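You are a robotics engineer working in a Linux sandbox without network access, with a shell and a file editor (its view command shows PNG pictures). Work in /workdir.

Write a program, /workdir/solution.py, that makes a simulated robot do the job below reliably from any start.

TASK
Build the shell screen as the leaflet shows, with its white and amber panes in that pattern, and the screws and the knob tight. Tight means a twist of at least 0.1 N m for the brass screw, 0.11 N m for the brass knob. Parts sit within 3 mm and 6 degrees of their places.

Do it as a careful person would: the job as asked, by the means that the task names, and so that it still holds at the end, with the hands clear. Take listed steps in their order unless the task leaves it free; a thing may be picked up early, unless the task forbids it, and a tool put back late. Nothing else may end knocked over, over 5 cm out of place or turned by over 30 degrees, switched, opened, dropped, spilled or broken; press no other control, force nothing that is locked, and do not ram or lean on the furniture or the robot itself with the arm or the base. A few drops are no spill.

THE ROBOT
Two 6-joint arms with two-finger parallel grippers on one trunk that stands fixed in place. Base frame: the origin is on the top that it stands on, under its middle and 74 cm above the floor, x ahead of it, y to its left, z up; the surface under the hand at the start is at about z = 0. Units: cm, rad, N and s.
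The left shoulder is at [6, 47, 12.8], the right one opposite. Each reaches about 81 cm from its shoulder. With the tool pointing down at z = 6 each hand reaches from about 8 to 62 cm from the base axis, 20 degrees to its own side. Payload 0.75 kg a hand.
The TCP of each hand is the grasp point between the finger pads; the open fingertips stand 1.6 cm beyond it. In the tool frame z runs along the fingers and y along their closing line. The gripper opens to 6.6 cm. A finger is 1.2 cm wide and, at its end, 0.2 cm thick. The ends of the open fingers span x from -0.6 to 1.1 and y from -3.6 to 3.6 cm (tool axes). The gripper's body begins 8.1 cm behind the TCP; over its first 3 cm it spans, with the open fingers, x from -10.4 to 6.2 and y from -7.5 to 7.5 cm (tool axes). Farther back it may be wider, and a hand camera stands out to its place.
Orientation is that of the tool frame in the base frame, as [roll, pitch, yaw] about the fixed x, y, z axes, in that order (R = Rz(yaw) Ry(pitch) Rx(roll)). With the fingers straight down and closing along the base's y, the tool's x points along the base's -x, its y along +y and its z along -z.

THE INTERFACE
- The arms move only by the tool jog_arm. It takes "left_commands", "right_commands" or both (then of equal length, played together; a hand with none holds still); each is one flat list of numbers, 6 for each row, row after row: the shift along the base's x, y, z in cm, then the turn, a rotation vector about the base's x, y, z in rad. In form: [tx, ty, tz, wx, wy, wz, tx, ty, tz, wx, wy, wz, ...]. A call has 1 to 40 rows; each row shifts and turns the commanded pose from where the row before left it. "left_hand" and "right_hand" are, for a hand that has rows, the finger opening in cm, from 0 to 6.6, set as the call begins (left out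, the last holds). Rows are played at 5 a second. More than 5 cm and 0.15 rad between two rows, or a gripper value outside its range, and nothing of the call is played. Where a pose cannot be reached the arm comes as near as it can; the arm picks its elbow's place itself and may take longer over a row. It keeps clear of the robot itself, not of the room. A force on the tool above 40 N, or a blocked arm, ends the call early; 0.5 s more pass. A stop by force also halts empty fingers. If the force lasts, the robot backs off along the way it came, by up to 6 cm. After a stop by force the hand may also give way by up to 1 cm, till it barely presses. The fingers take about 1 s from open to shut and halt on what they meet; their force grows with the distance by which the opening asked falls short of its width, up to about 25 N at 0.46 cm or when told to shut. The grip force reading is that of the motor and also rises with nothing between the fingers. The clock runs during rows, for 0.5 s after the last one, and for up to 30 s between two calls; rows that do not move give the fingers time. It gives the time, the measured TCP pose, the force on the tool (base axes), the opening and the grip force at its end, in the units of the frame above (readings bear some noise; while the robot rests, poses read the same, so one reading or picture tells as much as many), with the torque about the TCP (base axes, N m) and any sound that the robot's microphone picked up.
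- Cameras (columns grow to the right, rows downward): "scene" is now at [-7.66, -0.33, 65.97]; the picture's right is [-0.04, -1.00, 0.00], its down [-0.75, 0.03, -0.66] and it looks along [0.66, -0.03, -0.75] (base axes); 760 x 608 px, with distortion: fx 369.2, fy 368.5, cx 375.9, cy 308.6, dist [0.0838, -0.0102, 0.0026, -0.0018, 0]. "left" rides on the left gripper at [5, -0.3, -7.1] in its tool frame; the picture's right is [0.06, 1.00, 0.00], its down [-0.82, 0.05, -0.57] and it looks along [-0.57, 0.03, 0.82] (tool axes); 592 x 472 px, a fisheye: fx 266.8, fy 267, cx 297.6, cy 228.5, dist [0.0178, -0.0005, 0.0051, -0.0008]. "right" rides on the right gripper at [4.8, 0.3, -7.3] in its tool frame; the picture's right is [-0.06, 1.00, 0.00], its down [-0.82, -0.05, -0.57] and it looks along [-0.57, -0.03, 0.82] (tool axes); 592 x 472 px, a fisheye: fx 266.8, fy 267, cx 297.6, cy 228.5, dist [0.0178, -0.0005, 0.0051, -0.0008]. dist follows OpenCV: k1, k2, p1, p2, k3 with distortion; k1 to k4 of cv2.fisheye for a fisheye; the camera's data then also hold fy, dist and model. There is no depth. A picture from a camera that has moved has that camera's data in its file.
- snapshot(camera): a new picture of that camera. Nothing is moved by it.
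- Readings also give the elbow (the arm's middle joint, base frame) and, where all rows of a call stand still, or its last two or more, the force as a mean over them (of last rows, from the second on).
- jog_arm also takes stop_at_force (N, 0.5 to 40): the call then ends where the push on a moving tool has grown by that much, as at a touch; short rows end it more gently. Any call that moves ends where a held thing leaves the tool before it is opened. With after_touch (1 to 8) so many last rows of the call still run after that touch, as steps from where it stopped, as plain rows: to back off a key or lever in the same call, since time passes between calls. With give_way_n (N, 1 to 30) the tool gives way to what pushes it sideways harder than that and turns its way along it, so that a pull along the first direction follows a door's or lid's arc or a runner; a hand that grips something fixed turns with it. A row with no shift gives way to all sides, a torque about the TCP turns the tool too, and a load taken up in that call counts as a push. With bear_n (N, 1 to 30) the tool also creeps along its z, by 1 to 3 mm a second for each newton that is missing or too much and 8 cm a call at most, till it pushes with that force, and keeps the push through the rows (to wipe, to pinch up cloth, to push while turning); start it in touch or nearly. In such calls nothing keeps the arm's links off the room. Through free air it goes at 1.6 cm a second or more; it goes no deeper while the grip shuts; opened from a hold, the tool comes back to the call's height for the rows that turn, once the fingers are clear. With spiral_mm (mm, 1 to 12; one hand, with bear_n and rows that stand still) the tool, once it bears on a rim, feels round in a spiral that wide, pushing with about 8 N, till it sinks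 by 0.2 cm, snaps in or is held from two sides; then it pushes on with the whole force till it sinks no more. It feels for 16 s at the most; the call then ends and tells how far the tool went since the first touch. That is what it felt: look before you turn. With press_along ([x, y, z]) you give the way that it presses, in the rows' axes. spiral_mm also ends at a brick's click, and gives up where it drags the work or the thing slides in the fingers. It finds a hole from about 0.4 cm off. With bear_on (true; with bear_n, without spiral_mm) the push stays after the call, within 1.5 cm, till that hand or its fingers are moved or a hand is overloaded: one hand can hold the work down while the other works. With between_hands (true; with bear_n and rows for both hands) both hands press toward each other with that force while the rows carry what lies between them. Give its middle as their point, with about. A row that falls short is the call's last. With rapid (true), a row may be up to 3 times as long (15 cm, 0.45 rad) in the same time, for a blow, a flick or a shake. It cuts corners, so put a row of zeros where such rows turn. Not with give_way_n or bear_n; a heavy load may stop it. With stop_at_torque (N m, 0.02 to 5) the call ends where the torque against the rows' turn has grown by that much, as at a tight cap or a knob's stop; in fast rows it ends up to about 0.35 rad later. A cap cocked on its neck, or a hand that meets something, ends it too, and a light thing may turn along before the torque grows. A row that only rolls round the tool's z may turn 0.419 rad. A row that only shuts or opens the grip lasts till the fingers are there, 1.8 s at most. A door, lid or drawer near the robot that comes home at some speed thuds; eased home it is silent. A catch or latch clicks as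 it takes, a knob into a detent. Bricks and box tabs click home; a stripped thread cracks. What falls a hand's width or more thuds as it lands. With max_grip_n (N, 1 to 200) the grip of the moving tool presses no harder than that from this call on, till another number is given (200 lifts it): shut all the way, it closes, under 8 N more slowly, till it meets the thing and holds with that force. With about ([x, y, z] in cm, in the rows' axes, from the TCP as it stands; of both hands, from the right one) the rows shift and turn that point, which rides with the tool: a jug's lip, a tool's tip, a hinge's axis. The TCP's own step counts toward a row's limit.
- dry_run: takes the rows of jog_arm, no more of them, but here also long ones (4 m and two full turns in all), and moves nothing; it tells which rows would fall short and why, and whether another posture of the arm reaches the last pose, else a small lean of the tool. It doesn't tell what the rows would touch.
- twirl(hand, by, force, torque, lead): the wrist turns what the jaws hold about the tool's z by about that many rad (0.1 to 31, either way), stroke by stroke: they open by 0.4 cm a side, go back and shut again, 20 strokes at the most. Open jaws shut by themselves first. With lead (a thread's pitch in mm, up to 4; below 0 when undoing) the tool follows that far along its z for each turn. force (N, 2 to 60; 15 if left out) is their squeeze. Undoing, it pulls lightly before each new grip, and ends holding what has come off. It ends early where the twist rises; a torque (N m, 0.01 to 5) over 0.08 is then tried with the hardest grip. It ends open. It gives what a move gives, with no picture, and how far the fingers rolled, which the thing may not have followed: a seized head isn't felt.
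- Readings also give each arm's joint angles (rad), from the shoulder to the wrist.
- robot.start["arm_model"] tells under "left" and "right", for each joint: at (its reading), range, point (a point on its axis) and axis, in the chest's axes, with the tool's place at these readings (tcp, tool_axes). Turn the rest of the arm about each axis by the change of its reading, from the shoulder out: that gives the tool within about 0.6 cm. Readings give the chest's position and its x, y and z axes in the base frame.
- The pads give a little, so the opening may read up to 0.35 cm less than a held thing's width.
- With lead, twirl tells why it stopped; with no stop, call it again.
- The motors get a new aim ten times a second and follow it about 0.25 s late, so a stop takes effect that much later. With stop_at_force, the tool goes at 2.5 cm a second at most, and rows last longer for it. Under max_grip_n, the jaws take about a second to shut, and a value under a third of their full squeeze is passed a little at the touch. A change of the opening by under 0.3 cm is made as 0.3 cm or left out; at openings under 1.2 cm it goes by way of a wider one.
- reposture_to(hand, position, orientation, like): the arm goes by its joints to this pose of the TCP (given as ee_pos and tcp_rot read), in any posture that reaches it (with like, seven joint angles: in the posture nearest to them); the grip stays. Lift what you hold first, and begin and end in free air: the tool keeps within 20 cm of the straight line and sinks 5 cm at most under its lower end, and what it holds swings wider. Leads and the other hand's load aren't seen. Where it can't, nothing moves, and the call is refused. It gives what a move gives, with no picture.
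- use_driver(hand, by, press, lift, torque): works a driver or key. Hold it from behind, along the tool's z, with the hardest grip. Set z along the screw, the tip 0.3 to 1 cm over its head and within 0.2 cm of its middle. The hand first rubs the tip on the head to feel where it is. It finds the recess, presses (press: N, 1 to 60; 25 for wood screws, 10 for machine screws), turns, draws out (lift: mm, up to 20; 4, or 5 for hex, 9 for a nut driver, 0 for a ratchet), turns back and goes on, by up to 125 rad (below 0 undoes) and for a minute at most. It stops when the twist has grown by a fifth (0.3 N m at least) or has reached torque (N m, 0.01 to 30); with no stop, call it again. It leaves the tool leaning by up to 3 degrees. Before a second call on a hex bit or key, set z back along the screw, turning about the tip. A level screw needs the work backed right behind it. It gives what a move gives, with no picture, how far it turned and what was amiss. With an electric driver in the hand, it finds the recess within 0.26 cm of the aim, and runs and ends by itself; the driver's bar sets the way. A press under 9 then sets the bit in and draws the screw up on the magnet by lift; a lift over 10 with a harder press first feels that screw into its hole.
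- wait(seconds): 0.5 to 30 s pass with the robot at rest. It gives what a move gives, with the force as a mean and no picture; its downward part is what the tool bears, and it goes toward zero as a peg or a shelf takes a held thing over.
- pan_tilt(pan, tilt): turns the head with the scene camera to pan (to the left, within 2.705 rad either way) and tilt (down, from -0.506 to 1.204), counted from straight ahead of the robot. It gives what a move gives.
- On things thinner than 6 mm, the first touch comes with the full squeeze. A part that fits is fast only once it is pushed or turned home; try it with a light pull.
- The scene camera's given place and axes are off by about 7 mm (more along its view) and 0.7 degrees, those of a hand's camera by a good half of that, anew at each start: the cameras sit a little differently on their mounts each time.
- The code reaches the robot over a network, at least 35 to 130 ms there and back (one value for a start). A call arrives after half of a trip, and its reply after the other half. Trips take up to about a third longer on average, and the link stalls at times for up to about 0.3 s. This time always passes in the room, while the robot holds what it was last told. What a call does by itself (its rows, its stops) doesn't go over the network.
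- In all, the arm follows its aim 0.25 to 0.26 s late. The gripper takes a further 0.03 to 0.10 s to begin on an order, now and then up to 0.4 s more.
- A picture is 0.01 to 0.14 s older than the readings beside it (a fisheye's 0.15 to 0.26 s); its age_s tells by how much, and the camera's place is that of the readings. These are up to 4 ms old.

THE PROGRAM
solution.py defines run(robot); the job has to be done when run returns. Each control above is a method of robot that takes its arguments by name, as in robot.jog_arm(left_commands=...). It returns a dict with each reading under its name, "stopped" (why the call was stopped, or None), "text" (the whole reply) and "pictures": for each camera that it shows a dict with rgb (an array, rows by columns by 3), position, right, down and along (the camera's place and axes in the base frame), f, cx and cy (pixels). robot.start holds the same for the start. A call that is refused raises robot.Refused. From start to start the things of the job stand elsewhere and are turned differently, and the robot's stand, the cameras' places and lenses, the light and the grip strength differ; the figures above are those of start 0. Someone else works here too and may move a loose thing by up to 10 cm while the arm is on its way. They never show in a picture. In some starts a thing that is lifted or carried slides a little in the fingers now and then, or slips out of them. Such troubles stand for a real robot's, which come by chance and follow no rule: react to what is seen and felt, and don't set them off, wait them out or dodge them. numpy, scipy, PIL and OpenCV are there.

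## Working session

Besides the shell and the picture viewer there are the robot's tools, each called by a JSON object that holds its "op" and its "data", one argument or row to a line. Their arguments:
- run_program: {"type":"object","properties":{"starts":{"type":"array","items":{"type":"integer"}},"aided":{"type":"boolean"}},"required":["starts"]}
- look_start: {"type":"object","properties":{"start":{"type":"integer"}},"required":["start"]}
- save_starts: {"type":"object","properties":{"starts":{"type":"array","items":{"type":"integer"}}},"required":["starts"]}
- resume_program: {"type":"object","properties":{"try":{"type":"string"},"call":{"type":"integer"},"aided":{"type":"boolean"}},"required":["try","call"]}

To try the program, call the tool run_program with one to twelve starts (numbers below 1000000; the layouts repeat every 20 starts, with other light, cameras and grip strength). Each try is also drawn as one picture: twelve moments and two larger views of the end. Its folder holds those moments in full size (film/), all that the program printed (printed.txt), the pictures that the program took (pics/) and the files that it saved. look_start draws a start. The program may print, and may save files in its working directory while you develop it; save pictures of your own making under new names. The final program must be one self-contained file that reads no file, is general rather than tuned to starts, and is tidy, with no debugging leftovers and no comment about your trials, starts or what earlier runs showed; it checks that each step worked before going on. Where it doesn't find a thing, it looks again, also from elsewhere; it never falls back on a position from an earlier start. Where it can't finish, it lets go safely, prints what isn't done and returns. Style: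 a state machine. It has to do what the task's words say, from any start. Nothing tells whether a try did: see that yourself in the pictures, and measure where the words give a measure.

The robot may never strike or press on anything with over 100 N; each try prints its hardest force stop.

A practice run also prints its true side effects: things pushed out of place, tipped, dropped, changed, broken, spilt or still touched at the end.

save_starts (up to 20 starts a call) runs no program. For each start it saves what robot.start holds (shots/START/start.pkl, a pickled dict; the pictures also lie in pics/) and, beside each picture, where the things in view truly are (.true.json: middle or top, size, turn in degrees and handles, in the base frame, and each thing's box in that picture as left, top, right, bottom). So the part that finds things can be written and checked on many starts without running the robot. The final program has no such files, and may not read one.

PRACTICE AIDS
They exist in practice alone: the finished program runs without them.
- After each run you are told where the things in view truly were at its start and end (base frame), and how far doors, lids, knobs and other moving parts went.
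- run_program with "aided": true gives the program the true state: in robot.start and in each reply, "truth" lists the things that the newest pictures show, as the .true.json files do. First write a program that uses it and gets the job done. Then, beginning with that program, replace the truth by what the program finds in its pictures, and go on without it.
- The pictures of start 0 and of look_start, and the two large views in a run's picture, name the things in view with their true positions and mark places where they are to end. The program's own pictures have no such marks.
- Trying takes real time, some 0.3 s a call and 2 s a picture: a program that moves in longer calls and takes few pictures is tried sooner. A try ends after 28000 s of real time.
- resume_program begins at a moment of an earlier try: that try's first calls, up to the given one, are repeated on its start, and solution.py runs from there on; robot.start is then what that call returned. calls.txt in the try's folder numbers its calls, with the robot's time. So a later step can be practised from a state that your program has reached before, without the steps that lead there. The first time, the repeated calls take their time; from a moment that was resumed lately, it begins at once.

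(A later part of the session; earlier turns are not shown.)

```bash
cd /workdir && sed -n 1,340p src/d_job.py
```

```text
# ---------------------------------------------------------------------------------------------
# The parts and the leaflet's steps
# ---------------------------------------------------------------------------------------------

# What a search looks for, its model (none for the part itself), the places on it for parts,
# and the turns to try where its footprint does not tell them apart.
Stand = namedtuple("Stand", "footprint pieces places turns", defaults=[[pose()]])
# grip: the hand's pose at the part's place. thickness: the part's size between the fingers.
# entry: the height of its foot where it first meets the screen. twist: N m at which turning ends.
# lying: the pose of its model at its place.
Kind = namedtuple("Kind", "name side pieces stand grip thickness entry twist lying", defaults=[None, np.eye(4)])
Step = namedtuple("Step", "kind seat deed", defaults=["fit the"])

RAIL_FOOT = 16.15
RAIL_TOP = RAIL_FOOT + RAIL_HEIGHT
PAD_MIDDLE = 0.35
HANDLE_MIDDLE = 6.9

ON_RACK = Stand(Footprint(23.2, 7.85, 1.5, PINE), RACK, [pose(x, 0, 0, np.pi / 2) for x in range(-10, 11, 4)])
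ON_HOLDER = Stand(Footprint(3.7, 4, 1.9, PINE), HOLDER, [pose(z=0.08)],
                  [pose(yaw=k * np.pi / 8) for k in range(8)])
ON_BLOCK = Stand(Footprint(6.6, 2.8, 0.9, PINE), BLOCK, [pose(-1.745), pose(1.745)])

GROOVED_POST = Kind("post", "left", POST, ON_HOLDER, hand(PAD_MIDDLE, 0, 14.7), 1.6, BASE_TOP)
WHITE_PANE = Kind("white pane", "left", pane(WHITE), ON_RACK, hand(PAD_MIDDLE, 0, 6.4), 0.25, POST_TOP)
AMBER_PANE = WHITE_PANE._replace(name="amber pane", pieces=pane(AMBER))
CROSS_BAR = Kind("cross bar", "right", BAR, Stand(Footprint(5.4, 1.4, 1.55, WOOD), [], [pose()]),
                 hand(PAD_MIDDLE, 0, 2.1), 1.15, POST_TOP)
TOP_RAIL = Kind("top rail", "right", RAIL, Stand(Footprint(24.1, 2.5, 1.7, WOOD), [], [pose()]),
                hand(PAD_MIDDLE, 0, 2.05), 2.5, POST_TOP)
BRASS_SCREW = Kind("screw", "right", SCREW, ON_BLOCK, hand(0.1, 0, 3.0), 1.08, RAIL_TOP, 0.05)
BRASS_KNOB = Kind("knob", "right", KNOB, Stand(Footprint(2.4, 2.4, 2.0, BRASS), [], [pose()]),
                  hand(0.1, 0, 2.1), 2.56, RAIL_FOOT + STUD_TOP, 0.14)
SCREWDRIVER = Kind("screwdriver", "right", DRIVER, Stand(Footprint(5.4, 3.2, 3.0, HANDLE), [], [pose(), HALF_TURN]),
                   hand(-0.1, 0, 1.85, np.pi), 3.3, RAIL_TOP + SCREW_HEAD, 0.16,
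                   twist([HANDLE_MIDDLE, 0, 1.0, 0, 0.09 - np.pi / 2, 0]))


def across_bays(kinds, height):
    return [Step(kind, pose(x, 0, height)) for kind, x in zip(kinds, (-BAY, 0, BAY))]


LEAFLET = [Step(GROOVED_POST, pose(x, 0, BASE_TOP - TENON)) for x in (-BAY / 2, BAY / 2)]
LEAFLET += across_bays([WHITE_PANE, AMBER_PANE, WHITE_PANE], 2.93)
LEAFLET += across_bays([CROSS_BAR] * 3, 8.98)
LEAFLET += across_bays([AMBER_PANE, WHITE_PANE, AMBER_PANE], 10.55)
LEAFLET += [Step(TOP_RAIL, pose(z=RAIL_FOOT))]
LEAFLET += [Step(BRASS_SCREW, pose(x, 0, RAIL_TOP - SHANK)) for x in (-SCREW_HOLE, SCREW_HOLE)]
LEAFLET += [Step(SCREWDRIVER, pose(x, 0, SCREWDRIVER.entry, np.pi), "tighten a screw with the")
            for x in (-SCREW_HOLE, SCREW_HOLE)]
LEAFLET += [Step(SCREWDRIVER, None, "put back the"), Step(BRASS_KNOB, pose(z=RAIL_TOP))]


# ---------------------------------------------------------------------------------------------
# The job
# ---------------------------------------------------------------------------------------------

State = Enum("State", "CALIBRATE PARK FIND GRASP STAND_UP CARRY INSERT FASTEN TIGHTEN STOW CHECK "
                      "RECOVER GIVE_UP FINISH DONE")

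PATIENCE = 5
CLEAR_HEIGHT = 23.0
LOWEST_IN_BAY = 13.2
PIVOT_GRIP = 12
STEEPEST_TILT = 1.45
VIEW_MISMATCH = spread(0.03, 0.03, 0.08, 0.002, 0.002, 0.004)
AIM_SHIFTS = [(0, 0)] * 2 + [0.1 * direction(k * 2.4) for k in range(6)]

# Where the frame may stand for the left arm, the best first: its near post's x and y, and its yaw.
BERTHS = [(12.8, 0, 0.28), (12.8, 0, 0.24), (12.8, 0, 0.2), (12.8, 2, 0.08), (12.8, 3.3, 0)]


def tow_path(frame, post, goal):
    """Poses of the frame as its end post (at x = post) is drawn to a point and the other end trails.

    A long tow keeps some pull on the frame, which takes the trailing end away from the trays.
    """
    path, point, yaw = [frame], carry(frame, (post, 0, 0))[:2], heading(frame)
    outward = np.pi * (post < 0)
    while (distance := np.linalg.norm(goal - point)) > 0.05:
        off_axis = wrap(np.arctan2(*(goal - point)[::-1]) - yaw - outward)
        if distance > 13:
            off_axis = np.clip(off_axis, -1.3, 1.3)
        point = point + min(0.8, distance) * direction(yaw + outward + off_axis)
        yaw += min(0.8, distance) * np.sin(off_axis) / (2 * END_POST)
        path.append(pose(*point, 0, yaw) @ pose(-post))
    return path


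def swing_of(held):
    """The angle between a held screwdriver and the fingers."""
    return np.arctan2(-held[0, 2], -held[2, 2])


def swung(held, swing):
    """A held screwdriver's pose once it has pivoted between the pads to this angle."""
    return pose(z=0.2) @ twist([0, 0, 0, 0, swing - swing_of(held), 0]) @ pose(z=-0.2) @ held


class Job:
    """The state machine. Each state's method does its work and gives the next state.

    A setback leads by RECOVER and PARK to the stage that the present step has reached.
    """

    def __init__(self, robot):
        self.robot = robot
        self.arms = {side: Arm(robot, side) for side in ("left", "right")}
        self.world = Calibration(robot, self.arms)
        self.screen = Shape(FRAME)
        self.berths = {}
        self.done = 0
        self.stage = State.CALIBRATE
        self.setbacks = 0
        self.place = None
        self.stands = []
        self.held = None
        self.driver_home = None

    def run(self, state=State.CALIBRATE):
        while state is not State.DONE:
            try:
                state = getattr(self, state.name.lower())()
            except (Trouble, self.robot.Refused) as trouble:
                print(f"{state.name}: {trouble}")
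                self.setbacks += 1
                if state is State.GIVE_UP:
                    state = State.FINISH
                elif state is State.FINISH:
                    state = State.DONE
                else:
                    state = State.RECOVER if self.setbacks <= PATIENCE else State.GIVE_UP

    @property
    def step(self):
        return LEAFLET[min(self.done, len(LEAFLET) - 1)]

    @property
    def kind(self):
        return self.step.kind

    @property
    def arm(self):
        return self.arms[self.kind.side]

    @property
    def helper(self):
        return next(arm for arm in self.arms.values() if arm is not self.arm)

    @property
    def seat(self):
        return self.world.frame @ self.step.seat

    def reach_stage(self, stage):
        self.stage = stage
        return stage

    def count_step(self):
        """The present step is done: the model of the screen grows by its part."""
        self.done += 1
        self.setbacks = 0
        built = [piece for step in LEAFLET[:self.done] if step.kind is not SCREWDRIVER
                 for piece in moved(step.kind.pieces, step.seat)]
        self.screen = Shape(FRAME + [piece for piece in built if piece[1] == WOOD],
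                            [piece for piece in built if piece[1] != WOOD])
        self.stage = State.FIND

    # ----- Ways through the room

    def travel(self, arm, goal, height=CLEAR_HEIGHT, **options):
        """Up, across and down."""
        ends = [raised(end, max(0, height - end[2, 3])) for end in (arm.tool, goal)]
        arm.move(*map(arm.leaning, ends), goal, **options)

    def withdraw(self, arm):
        """Parks an arm, with what it holds, out of the other's way and out of the head's view."""
        rest, height = hand(22, 31 * arm.sign, 26, -0.6 * arm.sign), CLEAR_HEIGHT
        if arm is self.arm and self.held is not None:
            height = max(self.kind.entry + 1.6 + self.held[2, 3], 20)
            rest = hand(15, 20 * arm.sign, height)
        if np.linalg.norm(gap(rest, arm.tool)[:3]) > 2:
            self.travel(arm, rest, height)

    def surveys(self, arm, places):
        """Views of the table, each with the arm that took it: from the head, then from a hand."""
        yield self.world.overview(), None
        for x, y in places:
            self.travel(arm, hand(x, y * arm.sign, 26, 0, 0.1), width=WIDE_OPEN)
            yield arm.look(), arm

    # ----- The frame

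    def find_frame(self):
        last = self.world.frame
        for view, arm in self.surveys(self.helper, [(16, 8), (24, 14)]):
            for guess in [last, *search(view, Footprint(24.5, 9.2, 2.9, WOOD), 0, (8, 52, -24, 24), 2)]:
                turned = np.cos(heading(guess) - heading(last)) < 0
                self.world.set_frame(guess @ HALF_TURN if turned else guess, 0.5, 0.04)
                if self.world.sight_frame(view, self.screen, arm):
                    return
        self.world.set_frame(last, 0.5, 0.04)
        raise Trouble("the frame is not to be seen")

    def sight_frame(self, arm):
        if not self.world.sight_frame(arm.look(), self.screen, arm):
            raise Trouble("the frame is not where it was")

    def choose_berths(self, view):
        """For each arm, the best berth whose outer edge is bare table."""
        for corners, _ in FRAME:
            view.hide(carry(self.world.frame, corners))
        for arm in self.arms.values():
            berths = [pose(x, y * arm.sign, 0, yaw * arm.sign) @ pose(END_POST) for x, y, yaw in BERTHS]
            edge = np.linspace((-4, 5.6 * arm.sign, 0), (12.8, 5.6 * arm.sign, 0), 30)
            pixels = view.project(np.array([carry(berth, edge) for berth in berths]))
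            blocked = (view.shows(pixels) * (sample(likeness(view.rgb, TABLE), pixels) < 0.5)).sum(1)
            self.berths[arm.side] = berths[np.argmin(np.maximum(blocked, 1))]

    def calibrate(self):
        """Finds each camera's place on its hand, then the joints' offsets from views of the frame."""
        self.world = Calibration(self.robot, self.arms)
        for arm in self.arms.values():
            self.travel(arm, hand(10, 22 * arm.sign, 6, 0, -0.4))
            covariance = spread(0.35, 0.35, 0.35, 0.008, 0.008, 0.008)
            for width in (WIDE_OPEN, 2):
                arm.grip(width)
                covariance = arm.fit_fingers(covariance)
            self.world.set_mount(arm, covariance)
            self.withdraw(arm)
        self.find_frame()
        for arm in self.arms.values():
            frame = self.world.frame
            for turn, distance, tilt, height in ((0.5, 18, 0.45, 22), (0, 12, 0.1, 23), (-0.5, 18, 0.3, 27)):
                yaw = arm.bearing(frame) + turn * arm.sign
                arm.move(hand(*(frame[:2, 3] - distance * direction(yaw)), height, yaw, tilt), width=WIDE_OPEN)
                self.sight_frame(arm)
            self.withdraw(arm)
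        view = self.world.overview()
        if not self.world.sight_frame(view, self.screen):
            raise Trouble("the frame has moved")
        self.choose_berths(view)
        ends = carry(self.world.frame, [(-END_POST, 0, 0), (END_POST, 0, 0)])[:, :2]
        if np.linalg.norm(ends - BERTHS[0][:2], axis=1).argmin():
            self.world.turn_frame_round()
        self.stage = State.FIND
        return State.PARK

    def tow_reach(self, way, arm, *poses):
        """As much of the frame's way as an arm can go with all these poses (in the frame's axes) in reach."""
        return list(itertools.takewhile(lambda frame: all(arm.chain.reaches(frame @ each) for each in poses), way))

    def tow(self, post, goal):
        """Draws the end post at x = post towards a point, with the arm and the grip that get farthest."""
        railed = any(step.kind is TOP_RAIL for step in LEAFLET[:self.done])
        height, thickness = (RAIL_TOP + 0.1, TOP_RAIL.thickness) if railed else (POST_TOP - 2.3, 1.6)
        arms = [self.helper, self.arm] if self.held is None else [self.helper]
        plans = [(arm, hand(post, 0, height, 0, tilt), hand(post - 15 * tilt, 0, height + 5.5, 0, 1.6 * tilt))
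                 for tilt in (0, 0.15, 0.3) for arm in arms]
        way = tow_path(self.world.frame, post, goal)
        arm, grip, over = max(plans, key=lambda plan: len(self.tow_reach(way, *plan)))
        self.withdraw(self.helper if arm is self.arm else self.arm)
        self.travel(arm, self.world.frame @ over, height + 5.5, width=5)
        self.sight_frame(arm)
        way = [frame @ grip for frame in self.tow_reach(tow_path(self.world.frame, post, goal), arm, grip, over)]
        if not way:
            raise Trouble("the frame is out of reach")
        arm.move(raised(way[0], 1.5), way[0])
        arm.settle(way[0], sideways=0.15)
        arm.grip(0)
        if abs(arm.width - thickness) > 0.4:
            raise Trouble("the fingers missed the frame")
        arm.follow(way, touching=True)
        arm.move(pose(*0.7 * gap(way[-1], arm.tool)[:2]) @ way[-1], step=0.5, touching=True)
        self.world.set_frame(arm.tool @ inverse(grip), 0.6, 0.06)
        arm.grip(5)
        arm.move(self.world.frame @ over)
        self.sight_frame(arm)
        self.withdraw(arm)

    def park(self):
        """Brings the frame close, with its far end on the side of the arm that is to work."""
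        for tolerance in np.linspace(0.8, 2, 7) + (self.kind.twist is not None):
            ends = [carry(frame, [(-END_POST, 0, 0), (END_POST, 0, 0)])[:, :2]
                    for frame in (self.world.frame, self.berths[self.arm.side])]
            (near, far), (near_goal, far_goal) = ends
            far_goal = near + 2 * END_POST * (far_goal - near) / np.linalg.norm(far_goal - near)
            if np.linalg.norm(near - near_goal) > tolerance + 0.2:
                self.tow(-END_POST, near_goal)
            elif np.linalg.norm(far - far_goal) > tolerance:
                self.tow(END_POST, far_goal)
            else:
                return self.stage
        raise Trouble("the frame would not go where the arms reach it")

    # ----- Fetching a part

    def facing(self, place):
        """A part's place, turned as far as its shape allows towards a straight wrist."""
        off = wrap(heading(place @ self.kind.grip @ DOWNWARD) - self.arm.bearing(place))
        if self.kind is SCREWDRIVER:
            return place @ pose(yaw=np.clip(off, -ROLL_RANGE, ROLL_RANGE) - off)
        return place @ pose(yaw=(0 if self.kind.twist else wrap(2 * off) / 2) - off)

    def over_place(self, place, height=0.0):
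        """The hand's pose for a grasp of the part at a place, or that much over it."""
        return self.arm.leaning(raised(self.facing(place) @ self.kind.grip, height))

    def candidates(self, view):
        """Where a view shows parts of the wanted kind, each with its stand, in the order to take them."""
        stand, shape = self.kind.stand, Shape(moved(self.kind.pieces, self.kind.lying))
        for corners, _ in (slab(12.5, 5, 0, BASE_TOP), slab(12.1, 1.3, 0, 21)):
            view.hide(carry(self.world.frame, corners))
        area = (6, 56, *sorted((2 * self.arm.sign, 56 * self.arm.sign)))
        found = []
        for rough in search(view, stand.footprint, TRAY_FLOOR, area, 5):
            stands, covariance = [], spread(0.4, 0.4, 0.1, 0.01, 0.01, min(0.2, 1.2 / stand.footprint.length))
            if stand.pieces:
                rough = best_fit(view, Shape(stand.pieces), rough @ stand.turns,
                                 spread(0.4, 0.4, 0.1, 0.01, 0.01, 0.08)).pose
                stands, covariance = [(Shape(stand.pieces), rough)], spread(0.2, 0.2, 0.05, 0.01, 0.01, 0.04)
            fits = [fit(view, shape, rough @ place, covariance, stands) for place in stand.places]
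            found += [(each, stands) for each in fits if each.score > 0.4]
        found.sort(key=lambda each: -each[0].score)
        if self.kind is GROOVED_POST:
            found.sort(key=lambda each: (each[0].score < 0.6, round(each[0].pose[0, 3] / 5)))
        return [(each.pose, stands) for each, stands in found[:4]]

    def sight_place(self, shift, turn):
        """Fits the stand and then the part from the hand over them. Tells whether the part is there."""
        view, rise = self.arm.look(), 0.2
        if self.stands:
            (shape, place), = self.stands
            found = fit(view, shape, place, spread(shift, shift, rise, 0.005, 0.005, 0.02))
            if found.score > 0.4:
                self.place, self.stands = found.pose @ inverse(place) @ self.place, [(shape, found.pose)]
                shift, rise = 0.2, 0.04
        found = best_fit(view, Shape(moved(self.kind.pieces, self.kind.lying)), self.place @ self.kind.stand.turns,
                         spread(shift, shift, rise, 0.01, 0.01, turn), self.stands)
        self.place = pose(*found.pose[:3, 3], heading(found.pose))
        return found.score > 0.5
```

```bash
cd /workdir && sed -n 340,670p src/d_job.py
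```

```text
        return found.score > 0.5

    def find(self):
        for view, _ in self.surveys(self.arm, [(20, 30), (28, 38), (26, 20)]):
            for self.place, self.stands in self.candidates(view):
                self.travel(self.arm, self.over_place(self.place, 6), width=min(self.kind.thickness + 3, WIDE_OPEN))
                if self.sight_place(0.4, 0.08):
                    return State.GRASP
        raise Trouble(f"no {self.kind.name} is to be found")

    def gripping(self):
        return max(0.05, self.kind.thickness - 0.5) < self.arm.width < self.kind.thickness + 0.25

    def slip_doubt(self):
        """How the held part may have shifted in the fingers, as a covariance in its own axes."""
        to_part = adjoint(inverse(self.held) @ pose(z=1))
        lengthwise = 0.03 if self.kind is BRASS_SCREW else 0.1
        turns = (0.02, 0.03, 0.03) if self.kind is SCREWDRIVER else (0.015, 0.03, 0.01)
        return to_part @ spread(0.12, 0.03, lengthwise, *turns) @ to_part.T

    def find_held(self, *views):
        """Finds the part in the fingers: near where it was, or else farther off. Each view refines the last."""
        tool, driver = self.arm.tool, self.kind is SCREWDRIVER
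        swings = [swung(self.held, swing) for swing in np.arange(-0.2, 1.9, 0.2) if driver]
        for guesses, widening, least_score in (([self.held], 1, 0.55), ([self.held, *swings], 12, 0.43)):
            places, doubt, score = tool @ guesses, widening * self.slip_doubt(), 0
            for view in views:
                found = best_fit(view, Shape(self.kind.pieces), places, doubt, [(self.screen, self.world.frame)])
                if found.score > 0.43:
                    places, score = [found.pose], max(score, found.score)
                    doubt = self.slip_doubt() if driver else found.covariance + VIEW_MISMATCH
            if score > least_score:
                self.held = inverse(tool) @ places[0]
                return
        raise Trouble(f"the {self.kind.name} is not as it was in the fingers")

    def grasp(self):
        arm, kind = self.arm, self.kind
        arm.move(self.over_place(self.place, 3), width=kind.thickness + 2)
        if not self.sight_place(0.2, 0.03):
            raise Trouble(f"the {kind.name} is gone")
        goal = self.over_place(self.place)
        arm.move(raised(goal, 0.8), step=1)
        arm.move(goal, step=0.6)
        arm.settle(goal, sideways=0.1, upward=0.15)
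        miss = untwist(inverse(self.facing(self.place) @ kind.grip) @ arm.tool)
        arm.grip(0)
        if not self.gripping():
            raise Trouble(f"the fingers missed the {kind.name}")
        self.held = inverse(kind.grip @ twist(miss * [1, 0, 1, 0, 1, 0])) @ kind.lying
        self.stage = State.CARRY
        if kind is SCREWDRIVER:
            self.stage = State.STOW if self.step.seat is None else State.STAND_UP
            self.driver_home = self.place if self.driver_home is None else self.driver_home
        arm.move(raised(arm.tool, 4), step=1)
        self.find_held(arm.look())
        return self.stage

    # ----- Fitting a part

    def over_seat(self, height, shift=(0, 0)):
        """The hand's pose that has the part's foot at a height over its seat. Round parts go straight down."""
        place, foot = self.seat @ pose(*shift, height - self.step.seat[2, 3]), self.held[:3, 3]
        return self.arm.leaning(place @ (DOWNWARD @ pose(*-foot) if self.kind.twist else inverse(self.held)), foot)

    def foot(self):
        """The height of the held part's foot."""
        return (self.arm.tool @ self.held)[2, 3] - self.world.frame[2, 3]

    def watch(self, height):
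        """Puts the idle hand where it sees the screen from the side, about the seat and this height."""
        sign, along = self.helper.sign, np.clip(self.step.seat[0, 3], -BAY, BAY)
        height = max(13, height + (10 if self.kind.twist else 6))
        goal = self.world.frame @ hand(along, 16 * sign, height, -sign * np.pi / 2, 0.65)
        if np.linalg.norm(gap(goal, self.helper.tool)[:3]) > 1:
            self.helper.move(goal, width=WIDE_OPEN)

    def sight_both(self):
        """Finds the screen and the held part in the views of both hands."""
        self.world.loosen_frame(0.05, 0.004)
        views = {arm: arm.look() for arm in (self.arm, self.helper)}
        seen = False
        for arm, view in views.items():
            view.camera = arm.tool @ arm.mount
            self.arm.hide_fingers(view)
            part = (Shape(self.kind.pieces), self.arm.tool @ self.held)
            seen |= self.world.sight_frame(view, self.screen, arm, [part])
        if not seen:
            raise Trouble("the frame is not where it was")
        views[self.arm].camera = self.arm.tool @ self.arm.mount
        self.find_held(*views.values())

    def carry(self):
        arm, kind = self.arm, self.kind
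        self.watch(kind.entry)
        hover = self.over_seat(kind.entry + 1.6)
        if kind is GROOVED_POST:
            self.travel(arm, self.over_seat(kind.entry + 1.6, (0, 8)), hover[2, 3])
            arm.move(hover)
        else:
            self.travel(arm, hover, hover[2, 3] + 0.8)
        self.sight_both()
        return State.TIGHTEN if kind is SCREWDRIVER else State.INSERT

    def aim(self, shift):
        """Lines the held part up just over its seat."""
        arm, entry = self.arm, self.kind.entry
        hover = self.over_seat(entry + 0.5, shift)
        if np.linalg.norm(gap(hover, arm.tool)[3:]) > 0.012 or self.foot() > entry + 1:
            arm.move(hover, step=0.6)
        for last in (False, True):
            foot = self.held[:3, 3]
            arm.line_up(foot, carry(self.over_seat(entry, shift), foot), 0.5)
            if not last:
                self.sight_both()

    def let_go(self, stage):
        """Opens the fingers. Without the part in them, the step goes on from this stage."""
        self.held, self.stage = None, stage
        self.arm.grip(min(self.kind.thickness + 1.5, WIDE_OPEN))

    def insert(self):
        arm, kind, seat = self.arm, self.kind, self.step.seat[2, 3]
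        for shift in AIM_SHIFTS:
            self.aim(shift)
            arm.dip(self.foot() - kind.entry + 0.7)
            self.sight_both()
            if self.foot() < kind.entry - 0.3:
                lowest = seat + 0.1 if kind.twist else max(seat - 0.6, LOWEST_IN_BAY - self.held[2, 3])
                arm.move(self.over_seat(lowest), step=0.4 if kind.twist else 0.8, touching=True)
                if self.foot() < max(seat + 0.95, lowest + 0.6):
                    break
            arm.dip(self.foot() - kind.entry - 0.5)
        else:
            raise Trouble(f"the {kind.name} would not go in")
        if kind.twist:
            return self.reach_stage(State.FASTEN)
        self.let_go(State.CHECK)
        arm.move(raised(arm.tool, max(3, 21 - arm.tool[2, 3])), step=1.5)
        return State.CHECK

    def fasten(self):
        """Runs a screw or the knob down with the fingers, stroke by stroke, until the twist rises."""
        arm, kind = self.arm, self.kind
        self.withdraw(self.helper)
        if self.held is not None:
            arm.roll(ROLL_RANGE, 0.2)
            self.let_go(State.FASTEN)
        else:
            self.travel(arm, arm.leaning(self.seat @ kind.grip @ pose(z=-2)), width=kind.thickness + 1.5)
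        for stroke in range(12):
            arm.roll(-ROLL_RANGE, 0.4)
            self.world.loosen_frame(0.1, 0.008)
            self.sight_frame(arm)
            seat = pose(*self.seat[:3, 3], heading(arm.tool @ DOWNWARD))
            grip = arm.leaning(raised(seat @ kind.grip, 0.2 + max(0, 0.35 - 0.09 * stroke)), (0, 0, FINGERTIP))
            arm.settle(grip, (0, 0, FINGERTIP), upward=0.1)
            arm.grip(0)
            if not self.gripping():
                raise Trouble(f"the fingers missed the {kind.name}")
            tight = all(arm.roll(ROLL_RANGE, pace, stop_at_torque=kind.twist) for pace in (0.2, 0.1))
            self.let_go(State.CHECK if tight else State.FASTEN)
            if tight:
                break
        else:
            if kind is BRASS_KNOB:
                raise Trouble("the knob does not get tight")
        arm.move(arm.leaning(raised(arm.tool, 3)), step=1.5)
        return State.CHECK

    def check(self):
        """Looks whether the part sits in its seat: at a round one from above, at others from the side."""
        kind, eye = self.kind, self.arm if self.kind.twist else self.helper
        if kind.twist:
            self.travel(eye, eye.leaning(self.seat @ kind.grip @ pose(z=-3.5)))
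        else:
            self.withdraw(self.arm)
            self.watch(self.step.seat[2, 3] + 3)
        view = eye.look()
        self.world.loosen_frame(0.1, 0.008)
        if not self.world.sight_frame(view, self.screen, eye):
            raise Trouble("the frame is not where it was")
        found = fit(view, Shape(kind.pieces), self.seat, spread(0.1, 0.05, 0.4, 0.01, 0.02, 0.01),
                    [(self.screen, self.world.frame)])
        if found.score < 0.45:
            self.stage = State.FIND
            raise Trouble(f"the {kind.name} is not in its seat")
        if np.linalg.norm(gap(found.pose, self.seat)[:3]) > 0.3:
            self.stage = State.FASTEN if kind.twist else State.CHECK
            raise Trouble(f"the {kind.name} is not quite home")
        self.withdraw(self.arm)
        helper = self.helper
        self.count_step()
        if self.done == len(LEAFLET):
            return State.FINISH
        if self.arm is helper:
            self.withdraw(helper)
        return State.PARK

    # ----- The screwdriver

    def on_tip(self, spot, yaw, tilt, swing):
        """The hand's pose that has the screwdriver's tip on a spot, at this angle to the fingers."""
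        turned = hand(yaw=yaw, tilt=tilt)
        return pose(*(spot - (turned @ swung(self.held, swing))[:3, 3])) @ turned

    def stand_up(self):
        """Sets the screwdriver on its tip and swings the hand up, so that it pivots in a light grip.

        It leans a little the way it is to pivot, so that the push on its tip helps.
        """
        arm, spot = self.arm, np.r_[self.driver_home[:2, 3] + (0, 7), TRAY_FLOOR]
        yaw = arm.bearing(self.driver_home) + 1.65
        self.travel(arm, hand(*spot[:2], 13, yaw), 13)
        self.find_held(arm.look())
        swing = swing_of(self.held)
        tilt = min(swing, STEEPEST_TILT)
        if swing > tilt + 0.12:
            self.lay_driver_down()
            raise Trouble("the screwdriver has to be taken anew")
        arm.move(*(self.on_tip(spot + [0, 0, height], yaw, tilt, swing) for height in (3, 1)))
        arm.grip(0, PIVOT_GRIP)
        arm.move(self.on_tip(spot - [0, 0, 0.4], yaw, tilt, swing), step=0.4, touching=True)
        for _ in range(6):
            pressed = (arm.tool @ self.held)[:3, 3] - [0, 0, 0.6]
            goal = max(0, swing - 0.5)
            stages = np.linspace((tilt, swing), (min(goal + 0.15 * np.sign(swing), STEEPEST_TILT), goal), 10)
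            arm.follow([self.on_tip(pressed, yaw, *stage) for stage in stages], touching=True)
            self.held = swung(self.held, goal)
            self.find_held(arm.look())
            tilt, swing = stages[-1, 0], swing_of(self.held)
            if abs(swing) < 0.04 or swing > STEEPEST_TILT:
                break
        arm.grip(0)
        arm.move(raised(arm.tool, 4), step=1)
        self.find_held(arm.look())
        if abs(swing_of(self.held)) > 0.1:
            raise Trouble("the screwdriver does not stand straight in the fingers")
        return self.reach_stage(State.CARRY)

    def drive(self):
        """Presses the screwdriver down and turns it. Tells whether the screw stopped it."""
        self.arm.dip(self.foot() - self.kind.entry + 1)
        return self.arm.roll(ROLL_RANGE, 0.12, self.held[:3, 3], stop_at_torque=self.kind.twist)

    def tighten(self):
        for shift in AIM_SHIFTS:
            self.aim(shift)
            tight = self.drive() and self.drive()
            self.arm.dip(-1)
            if tight:
                break
        else:
            raise Trouble("the screw does not get tight")
        self.count_step()
        return self.reach_stage(State.STOW if self.step.seat is None else State.CARRY)

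    def lay_driver_down(self):
        """Sets the screwdriver's tip where it lay and lowers the handle, which pivots in a light grip."""
        arm, home = self.arm, self.facing(self.driver_home)
        spot, yaw = np.r_[carry(home, (HANDLE_MIDDLE, 0, 0))[:2], TRAY_FLOOR], heading(home) + np.pi
        way = [self.on_tip(spot - [0, 0, 0.1], yaw, 0, swing)
               for swing in np.linspace(min(swing_of(self.held), STEEPEST_TILT), STEEPEST_TILT, 26)]
        way = [raised(each, max(0, TRAY_FLOOR + FINGERTIP + 0.35 - each[2, 3])) for each in way]
        self.travel(arm, raised(way[0], 3), RAIL_TOP + 9.5)
        arm.move(raised(way[0], 0.9), step=1)
        arm.grip(0, PIVOT_GRIP)
        arm.move(way[0], step=0.4, touching=True)
        arm.follow(way, touching=True)
        self.let_go(State.FIND)
        arm.move(raised(arm.tool, 6), step=1)

    def stow(self):
        self.lay_driver_down()
        self.place, self.stands = self.driver_home, []
        seen, off = self.sight_place(0.8, 0.2), gap(self.place, self.driver_home)
        if self.setbacks == 0 and not (seen and np.hypot(*off[:2]) < 3.5 and abs(off[5]) < 0.4):
            raise Trouble("the screwdriver is not in its place")
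        self.withdraw(self.arm)
        self.count_step()
        return State.PARK

    # ----- Setbacks and the end

    def recover(self):
        """Frees and withdraws both hands, keeping hold of a part that is still held, and finds the frame."""
        for arm in self.arms.values():
            if arm is self.arm and self.held is not None:
                arm.grip(0)
                if not self.gripping():
                    self.held = None
                    self.stage = State.FIND
                elif self.stage is State.FASTEN:
                    self.held = None
            if arm is not self.arm or self.held is None:
                arm.grip(min(arm.width + 1.5, WIDE_OPEN))
            self.withdraw(arm)
        if self.stage is State.CALIBRATE:
            return State.CALIBRATE
        self.find_frame()
        return State.PARK

    def give_up(self):
        """Says what is left and puts a held part back where it came from."""
        print("Not done:", ", ".join(f"{step.deed} {step.kind.name}" for step in LEAFLET[self.done:]))
        if self.held is not None and self.kind is SCREWDRIVER:
            self.lay_driver_down()
        elif self.held is not None:
            goal = self.facing(self.place) @ inverse(self.held)
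            self.travel(self.arm, raised(goal, 3), self.kind.entry + 2.4 + self.held[2, 3])
            self.arm.move(raised(goal, 0.2), step=0.6, touching=True)
        return State.FINISH

    def finish(self):
        self.held = None
        for arm in self.arms.values():
            arm.grip(min(arm.width + 1.5, WIDE_OPEN))
            self.withdraw(arm)
        return State.DONE


def run(robot):
    Job(robot).run()
```

```bash
cd /workdir && cat src/dev.py src/x2.py build.py tmp/sub.py tmp/fv.py tmp/refit.py; ls; ls tries 2>/dev/null | tail -20
```

```text
# ============================ DEV ONLY ============================
import pickle as _pk, time as _time, traceback as _tb, base64 as _b64, zlib as _zl
np.set_printoptions(precision=2, suppress=True, linewidth=200)
_LOG = []; _TRUTH = {}; _N = [0]; _FITS = []; _T0 = _time.time()
def P(m):
    e = Rotation.from_matrix(m[:3, :3]).as_euler('xyz', degrees=True)
    return f"({m[0,3]:.2f},{m[1,3]:.2f},{m[2,3]:.2f}|{e[0]:.1f},{e[1]:.1f},{e[2]:.1f})"
def H(m): return P(m @ DOWNWARD)
def D(d): return f"[{d[0]:.2f} {d[1]:.2f} {d[2]:.2f}|{np.degrees(d[3]):.1f} {np.degrees(d[4]):.1f} {np.degrees(d[5]):.1f}]"
class _Spy:
    def __init__(s, robot): s._r = robot; s.start = robot.start; s.Refused = robot.Refused; s.last = robot.start
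    def __getattr__(s, name):
        f = getattr(s._r, name)
        def call(**kw):
            r = f(**kw); _N[0] += 1
            if name != 'snapshot' and name != 'dry_run':
                s.last = r
                extra = [l for l in r['text'].split('\n') if not l.startswith(('left', 'right', 'time_s', 'chest', 'head pan'))]
                extra = [l for l in extra if not l.startswith('stops so far') and l != r['stopped']]
                if extra or r['stopped']: print('   #%d' % _N[0], name, 'STOP' if r['stopped'] else '', (r['stopped'] or '')[:110], ' / '.join(extra)[:300])
            if r.get('truth'): _TRUTH['t'] = r['truth']
            return r
        return call
_fit0, _align0, _view0, _follow0 = fit, align_edges, View.__init__, Arm.follow
def _vinit(s, picture, camera):
    _view0(s, picture, camera); s.n = _N[0]; s.picture = picture; s.marks = []; _FITS.append(s)
View.__init__ = _vinit
def align_edges(view, edges, place, guess, covariance):
    f = _align0(view, edges, place, guess, covariance)
    view.marks.append((view.project(carry(guess, edges.points)), view.project(carry(f.pose, edges.points)), f.score))
    return f
def fit(view, shape, guess, covariance, others=()):
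    f = _fit0(view, shape, guess, covariance, others)
    name = next((k for k, v in globals().items() if v is shape.pieces), None) or getattr(shape, 'name', len(shape.pieces))
    if view.fisheye or _VERB: print(f'   #{view.n} fit {name} score {f.score:.2f} at {P(f.pose)} moved {D(untwist(inverse(guess) @ f.pose))} sd {D(np.sqrt(np.diag(f.covariance)))}')
    _LOG.append(dict(n=view.n, camera=view.camera.copy(), hidden=np.packbits(view.hidden), name=name, shape=(shape.pieces, getattr(shape, 'cover', ())), guess=guess, cov=covariance, others=[(s.pieces, getattr(s, 'cover', ()), p) for s, p in others], pose=f.pose, score=f.score))
    return f
_shape0 = Shape.__init__
def _sinit(s, pieces, cover=()): _shape0(s, pieces, cover); s.cover = cover
Shape.__init__ = _sinit
_VERB = 0
def _follow(s, path, **kw):
    try: _follow0(s, path, **kw)
    finally:
        r = s.robot.last
        print(f"   #{_N[0]} {s.side} -> {H(path[-1])} err {D(gap(s.tool, path[-1]))} F {r[s.side + '_ft_force']} w {s.width} {'T' if kw.get('touching') else ''}")
Arm.follow = _follow
def _tr(name):
    return [(t['centre'], t['yaw'], t['tilt']) for t in _TRUTH.get('t', []) if name in t['name']]
def _tz(arm):
    r = arm.robot.last
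    return -Rotation.from_euler('xyz', r[arm.side + '_tcp_rot']).as_matrix()[:, 2] @ r[arm.side + '_torque']
def _after(cls, name, show):
    f = getattr(cls, name)
    def g(s, *a, **kw):
        n = _N[0]; r = f(s, *a, **kw); print(f'   #{_N[0]} {name}', show(s, a, kw, r, _N[0] - n)); return r
    setattr(cls, name, g)
def _foot(j):
    m = inverse(j.seat) @ j.arm.tool @ j.held
    return f"foot {m[0,3]:.2f} {m[1,3]:.2f} {j.foot() - j.kind.entry:.2f} rot {np.degrees(untwist(m)[3:])} held {j.held[:3, 3]} {_tr(j.kind.name.replace('screwdriver', 'screw')) if j.kind.twist else ''}"
_after(Job, 'sight_both', lambda j, a, kw, r, n: _foot(j))
_after(Job, 'aim', lambda j, a, kw, r, n: f'{np.array(a[0])} calls {n} ' + _foot(j))
_after(Job, "find_held", lambda j, a, kw, r, n: f"held {P(DOWNWARD @ j.held)} " + (str(_tr("driver")) if j.kind is SCREWDRIVER else ""))
_after(Job, 'choose_berths', lambda j, a, kw, r, n: {k: P(v) for k, v in j.berths.items()})
_after(Job, 'drive', lambda j, a, kw, r, n: f'{r} ' + _foot(j))
_after(Arm, 'dip', lambda s, a, kw, r, n: f"{a[0]:.2f} {H(s.tool)} F {s.robot.last[s.side + '_ft_force']}")
_after(Arm, 'grip', lambda s, a, kw, r, n: f"{a} w {s.width} force {s.robot.last[s.side + '_grip_force']}")
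_after(Arm, 'roll', lambda s, a, kw, r, n: f"{a[:2]} {kw} -> {r} at {s.joints[ROLL]:.2f} Tz {_tz(s):.3f} {H(s.tool)} w {s.width} {_tr('screw') + _tr('knob') if a[0] < 0 else ''}")
_ff0 = Arm.fit_fingers
def _ff(s, c):
    try: return _ff0(s, c)
    finally: print('   fingers', s.side, 'score %.2f' % _FITS[-1].marks[-1][2], D(untwist(inverse(s.given_mount) @ s.mount)))
Arm.fit_fingers = _ff
def _dump():
    pics = {}
    for v in _FITS:
        pics[v.n] = dict(v.picture, rgb=cv2.imencode('.png', v.picture['rgb'])[1], marks=v.marks, camera=v.camera)
    _pk.dump((pics, _LOG), open('fits.pkl', 'wb'))
    print('calls', _N[0], 'real', round(_time.time() - _T0))
def _state(job):
    for a in job.arms.values(): a.robot = None
    r = job.robot; job.robot = job.world.robot = None
    cls = (Job, Arm, Calibration, Kinematics, Shape)
    def enc(o):
        if isinstance(o, cls): return ('obj', type(o).__name__, {k: enc(v) for k, v in vars(o).items() if not (type(o) is Calibration and k == 'arms')})
        if isinstance(o, dict): return {k: enc(v) for k, v in o.items()}
        if type(o) in (list, tuple): return type(o)(enc(v) for v in o)
        if isinstance(o, Enum): return ('enum', o.name)
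        return o
    b = _pk.dumps(enc(job))
    job.robot = job.world.robot = r
    for a in job.arms.values(): a.robot = r
    return b
def _restore(b, robot):
    def dec(o):
        if type(o) is tuple and o and isinstance(o[0], str) and o[0] == 'obj':
            x = object.__new__(globals()[o[1]]); x.__dict__.update({k: dec(v) for k, v in o[2].items()}); return x
        if type(o) is tuple and o and isinstance(o[0], str) and o[0] == 'enum': return State[o[1]]
        if isinstance(o, dict): return {k: dec(v) for k, v in o.items()}
        if type(o) in (list, tuple): return type(o)(dec(v) for v in o)
        return o
    job = dec(_pk.loads(b)); job.robot = job.world.robot = robot; job.world.arms = job.arms
    for a in job.arms.values(): a.robot = robot
    return job
_STATES = {}
def _wrap_state(name):
    f = getattr(Job, name)
    def g(job):
        if job.done >= _UNTIL: return State.DONE
        _STATES[_N[0]] = (name, _state(job))
        print(f'== #{_N[0]} t={job.robot.last["time_s"]:.0f} {name.upper()} step {job.done} {LEAFLET[min(job.done, len(LEAFLET) - 1)].kind.name} frame {P(job.world.frame)}')
        return f(job)
    setattr(Job, name, g)
for _s in State:
    if hasattr(Job, _s.name.lower()): _wrap_state(_s.name.lower())
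def run(robot):
    robot = _Spy(robot)
    try:
        if _RESUME:
            _N[0], name, b = _RESUME
            job = _restore(_zl.decompress(_b64.b64decode(b)), robot)
            _after_resume(job)
            job.run(State[name.upper()])
        else: Job(robot).run()
    except Exception: _tb.print_exc(file=__import__('sys').stdout)
    _pk.dump(_STATES, open('states.pkl', 'wb'))
    _dump()
def _after_resume(job): pass
#!/usr/bin/env python3
"""build.py [-u UNTIL] [-r RUN CALL] [-x extra.py] [-f]"""
import argparse,pickle,base64,zlib,glob
p=argparse.ArgumentParser();p.add_argument('-u',type=int,default=99);p.add_argument('-r',nargs=2);p.add_argument('-x');p.add_argument('-f',action='store_true');a=p.parse_args()
rd=lambda f:open('/workdir/src/'+f).read()
s='\n\n'.join(rd(f).rstrip('\n')+'\n' for f in ['a_base.py','b_vision.py','c_arm.py','d_job.py'])
if not a.f:
    res=None
    if a.r:
        st=pickle.load(open(glob.glob(f'/workdir/runs/{a.r[0]}*/states.pkl')[0],'rb')); n,b=st[int(a.r[1])]
        res=(int(a.r[1]),n,base64.b64encode(zlib.compress(b)).decode()); print('resume at',n)
    s+=rd('dev.py')+f'_UNTIL = {a.u}\n_RESUME = {res!r}\n'+rd('x2.py')+(rd(a.x) if a.x else '')
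open('/workdir/solution.py','w').write(s); compile(s,'solution.py','exec')
A,B,C,J='src/a_base.py','src/b_vision.py','src/c_arm.py','src/d_job.py'
def sub(f,a,b):
    s=open(f).read(); assert s.count(a)==1,(f,a,s.count(a)); open(f,'w').write(s.replace(a,b))
def between(f,a,b,new):
    s=open(f).read(); i=s.index(a); j=s.index(b,i); open(f,'w').write(s[:i]+new+s[j:])
"""fv.py RUN n1 n2 ... [-z zoom] [-c cols] [--raw] [--crop x0,y0,x1,y1 (rotated coords)] : pictures with fits"""
import sys,pickle,glob,cv2,numpy as np,argparse
p=argparse.ArgumentParser();p.add_argument('run');p.add_argument('n',type=int,nargs='+');p.add_argument('-z',type=float,default=1);p.add_argument('-c',type=int,default=3);p.add_argument('--raw',action='store_true');p.add_argument('--both',action='store_true');p.add_argument('--crop');p.add_argument('-g',type=float,default=1);a=p.parse_args()
pics,log=pickle.load(open(glob.glob(f'/workdir/runs/{a.run}*/fits.pkl')[0],'rb'))
out=[]
for n in a.n:
  for raw in ((1,0) if a.both else (a.raw,)):
    q=pics[n]; im=cv2.imdecode(q["rgb"],1).copy(); h,w=im.shape[:2]; fish=q['model']=='fisheye'
    im=(255*(im/255.)**(1/a.g)).astype(np.uint8)
    if fish: im=im[::-1,::-1]
    x0,y0,x1,y1=map(int,a.crop.split(',')) if a.crop else (0,0,w,h)
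    im=cv2.resize(np.ascontiguousarray(im[y0:y1,x0:x1]),None,fx=a.z,fy=a.z,interpolation=cv2.INTER_CUBIC)
    if not raw:
      for g,f,s in q['marks']:
        for pts,c in ((f,(0,255,0) if s>.5 else (255,0,255)),):
            if fish: pts=[w-1,h-1]-pts
            for x,y in ((pts-[x0,y0]+.5)*a.z-.5).round().astype(int): cv2.circle(im,(int(x),int(y)),1 if a.z>2.5 else 0,c,-1)
    cv2.putText(im,str(n),(3,14),0,.5,(0,255,255),1); out.append(im)
H=max(i.shape[0] for i in out);W=max(i.shape[1] for i in out);c=min(a.c,len(out))
M=np.zeros((H*((len(out)+c-1)//c),W*c,3),np.uint8)
for i,im in enumerate(out): M[i//c*H:i//c*H+im.shape[0],i%c*W:i%c*W+im.shape[1]]=im
cv2.imwrite('/workdir/tmp/a.png',M[...,::-1])
"""offline refit helpers"""
import sys,pickle,glob,cv2,numpy as np
sys.path.insert(0,'/workdir')
src='\n'.join(open('/workdir/src/'+f).read() for f in ['a_base.py','b_vision.py','c_arm.py','d_job.py'])
exec(src,globals())
np.set_printoptions(precision=2,suppress=True,linewidth=200)
def D(d): return f"[{d[0]:.2f} {d[1]:.2f} {d[2]:.2f}|{np.degrees(d[3]):.1f} {np.degrees(d[4]):.1f} {np.degrees(d[5]):.1f}]"
def load(run):
    return pickle.load(open(glob.glob(f'/workdir/runs/{run}*/fits.pkl')[0],'rb'))
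def mkview(pics,e,hidden=True):
    q=dict(pics[e['n']]); q['rgb']=cv2.imdecode(q['rgb'],1)
    v=View(q,e['camera'])
    if hidden: v.hidden=np.unpackbits(e['hidden'])[:v.hidden.size].reshape(v.hidden.shape)
    return v
def others(e): return [(Shape(a,b),p) for a,b,p in e['others']]
def draw(v,sets,centre,half=40,z=6,g=1.3,mask=True):
    im=np.clip(v.rgb,0,255); im=(255*(im/255)**(1/g))
    if mask: im=im*np.where(v.hidden[...,None],[1,.7,.7],1)+v.hidden[...,None]*np.array([40,0,0])
    im=np.clip(im,0,255).astype(np.uint8)
    x0,y0=np.round(centre).astype(int)-half
    im=cv2.warpAffine(im,np.array([[z,0,-(x0-.5)*z-.5],[0,z,-(y0-.5)*z-.5]],float),(2*half*z,2*half*z),flags=cv2.INTER_CUBIC)
    for pts,c in sets:
        for x,y in ((pts-[x0,y0]+.5)*z-.5).round().astype(int): cv2.circle(im,(int(x),int(y)),1,c,-1)
    return np.ascontiguousarray(im[::-1,::-1] if v.fisheye else im)
def save(ims,c=3):
    H=max(i.shape[0] for i in ims);W=max(i.shape[1] for i in ims);c=min(c,len(ims))
    M=np.zeros((H*((len(ims)+c-1)//c),W*c,3),np.uint8)
    for i,im in enumerate(ims): M[i//c*H:i//c*H+im.shape[0],i%c*W:i%c*W+im.shape[1]]=im
    cv2.imwrite('/workdir/tmp/a.png',M[...,::-1])
build.py
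pics
runs
shots
solution.py
src
start0
tmp
```

```bash
cd /workdir && ls runs | tail -20 && cat tmp/t1.py tmp/t2.py | head -80; for r in runs/034*; do echo $r; grep -c '' $r/printed.txt; grep -E "^[A-Z_]+:" $r/printed.txt; done
```

```text
021_start0
022_start0
023_start0
024_start0
025_start0
026_start0
027_start0
028_start0
029_start0
030_start0
031_start0
032_start0
033_start1
033_start2
033_start4
033_start6
034_start4
034_start6
034_start8
034_start9
exec(open('tmp/refit.py').read())
import time
for run,ns,truth in (('033_start1',(51,137,53,139,141,145),85),('033_start2',(51,124,53,55),81),('033_start4',(51,53),88),('033_start6',(50,52),90)):
    pics,log=load(run)
    for n in ns:
        es=[e for e in log if e['n']==n and e['name']=='HOLDER']
        for e in es[:3]:
            v=mkview(pics,e); out=[]; t=time.time()
            for k in range(8):
                g=e['guess']@pose(yaw=k*np.pi/8)
                h=fit(v,Shape(HOLDER),g,spread(.4,.4,.1,.01,.01,.12))
                p=fit(v,Shape(POST),h.pose@pose(z=.08),spread(.2,.2,.05,.01,.01,.08),[(Shape(HOLDER),h.pose)])
                out.append(f"{np.degrees(heading(h.pose))%180:3.0f}:{h.score:.2f}/{p.score:.2f}")
            print(run[4:],n,'fish' if v.fisheye else 'head',e['guess'][:2,3].round(0),truth,' '.join(out),f'{time.time()-t:.1f}s')
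exec(open('tmp/refit.py').read())
ims=[]
for run,n in (('034_start8',510),('034_start4',488),('034_start6',485),('034_start6',497)):
    pics,log=load(run)
    ns=sorted({e['n'] for e in log if e['name']=='BLOCK' and pics[e['n']]['model']!='fisheye'})
    n=min(ns,key=lambda k:abs(k-n))
    es=[e for e in log if e['n']==n]
    v=mkview(pics,es[0]); sets=[]
    for e in es:
        print(run,n,e['name'],e['guess'][:2,3].round(1),'%.0f'%np.degrees(heading(e['guess'])),'->',e['pose'][:3,3].round(2),'%.0f'%np.degrees(heading(e['pose'])),'%.2f'%e['score'])
        if e['name']=='BLOCK':
            o=outline(v,Shape(BLOCK),e['pose']); sets.append((v.project(carry(e['pose'],o.points)),(0,255,0)))
    c=v.project(np.array([36,-36,0.]))
    ims.append(draw(v,sets,c,60,6,1.2,False))
    v2=mkview(pics,es[0]); v2.rgb=np.repeat(255*likeness(v.rgb,PINE)[...,None],3,2); ims.append(draw(v2,[],c,60,6,1,False))
save(ims[:6],2)
runs/034_start4
868
CHECK: the post is not quite home
FASTEN: the fingers missed the screw
FASTEN: the fingers missed the screw
FASTEN: the fingers missed the screw
FASTEN: the fingers missed the screw
FASTEN: the fingers missed the screw
FASTEN: the fingers missed the screw
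runs/034_start6
1057
GRASP: the right arm was stopped: stopped in row 4 (right hand): the force on the tool passed its limit at 48 N (the readings are from after the stop); the commanded pose is now the measured one
FASTEN: the frame is not where it was
FASTEN: the frame is not where it was
FASTEN: the frame is not where it was
FASTEN: the frame is not where it was
FASTEN: the frame is not where it was
FASTEN: the frame is not where it was
FASTEN: the frame is not where it was
FASTEN: the frame is not where it was
FASTEN: the fingers missed the screw
runs/034_start8
849
FASTEN: the frame is not where it was
FASTEN: the frame is not where it was
FASTEN: the frame is not where it was
FASTEN: the frame is not where it was
FASTEN: the frame is not where it was
FASTEN: the frame is not where it was
runs/034_start9
706
```

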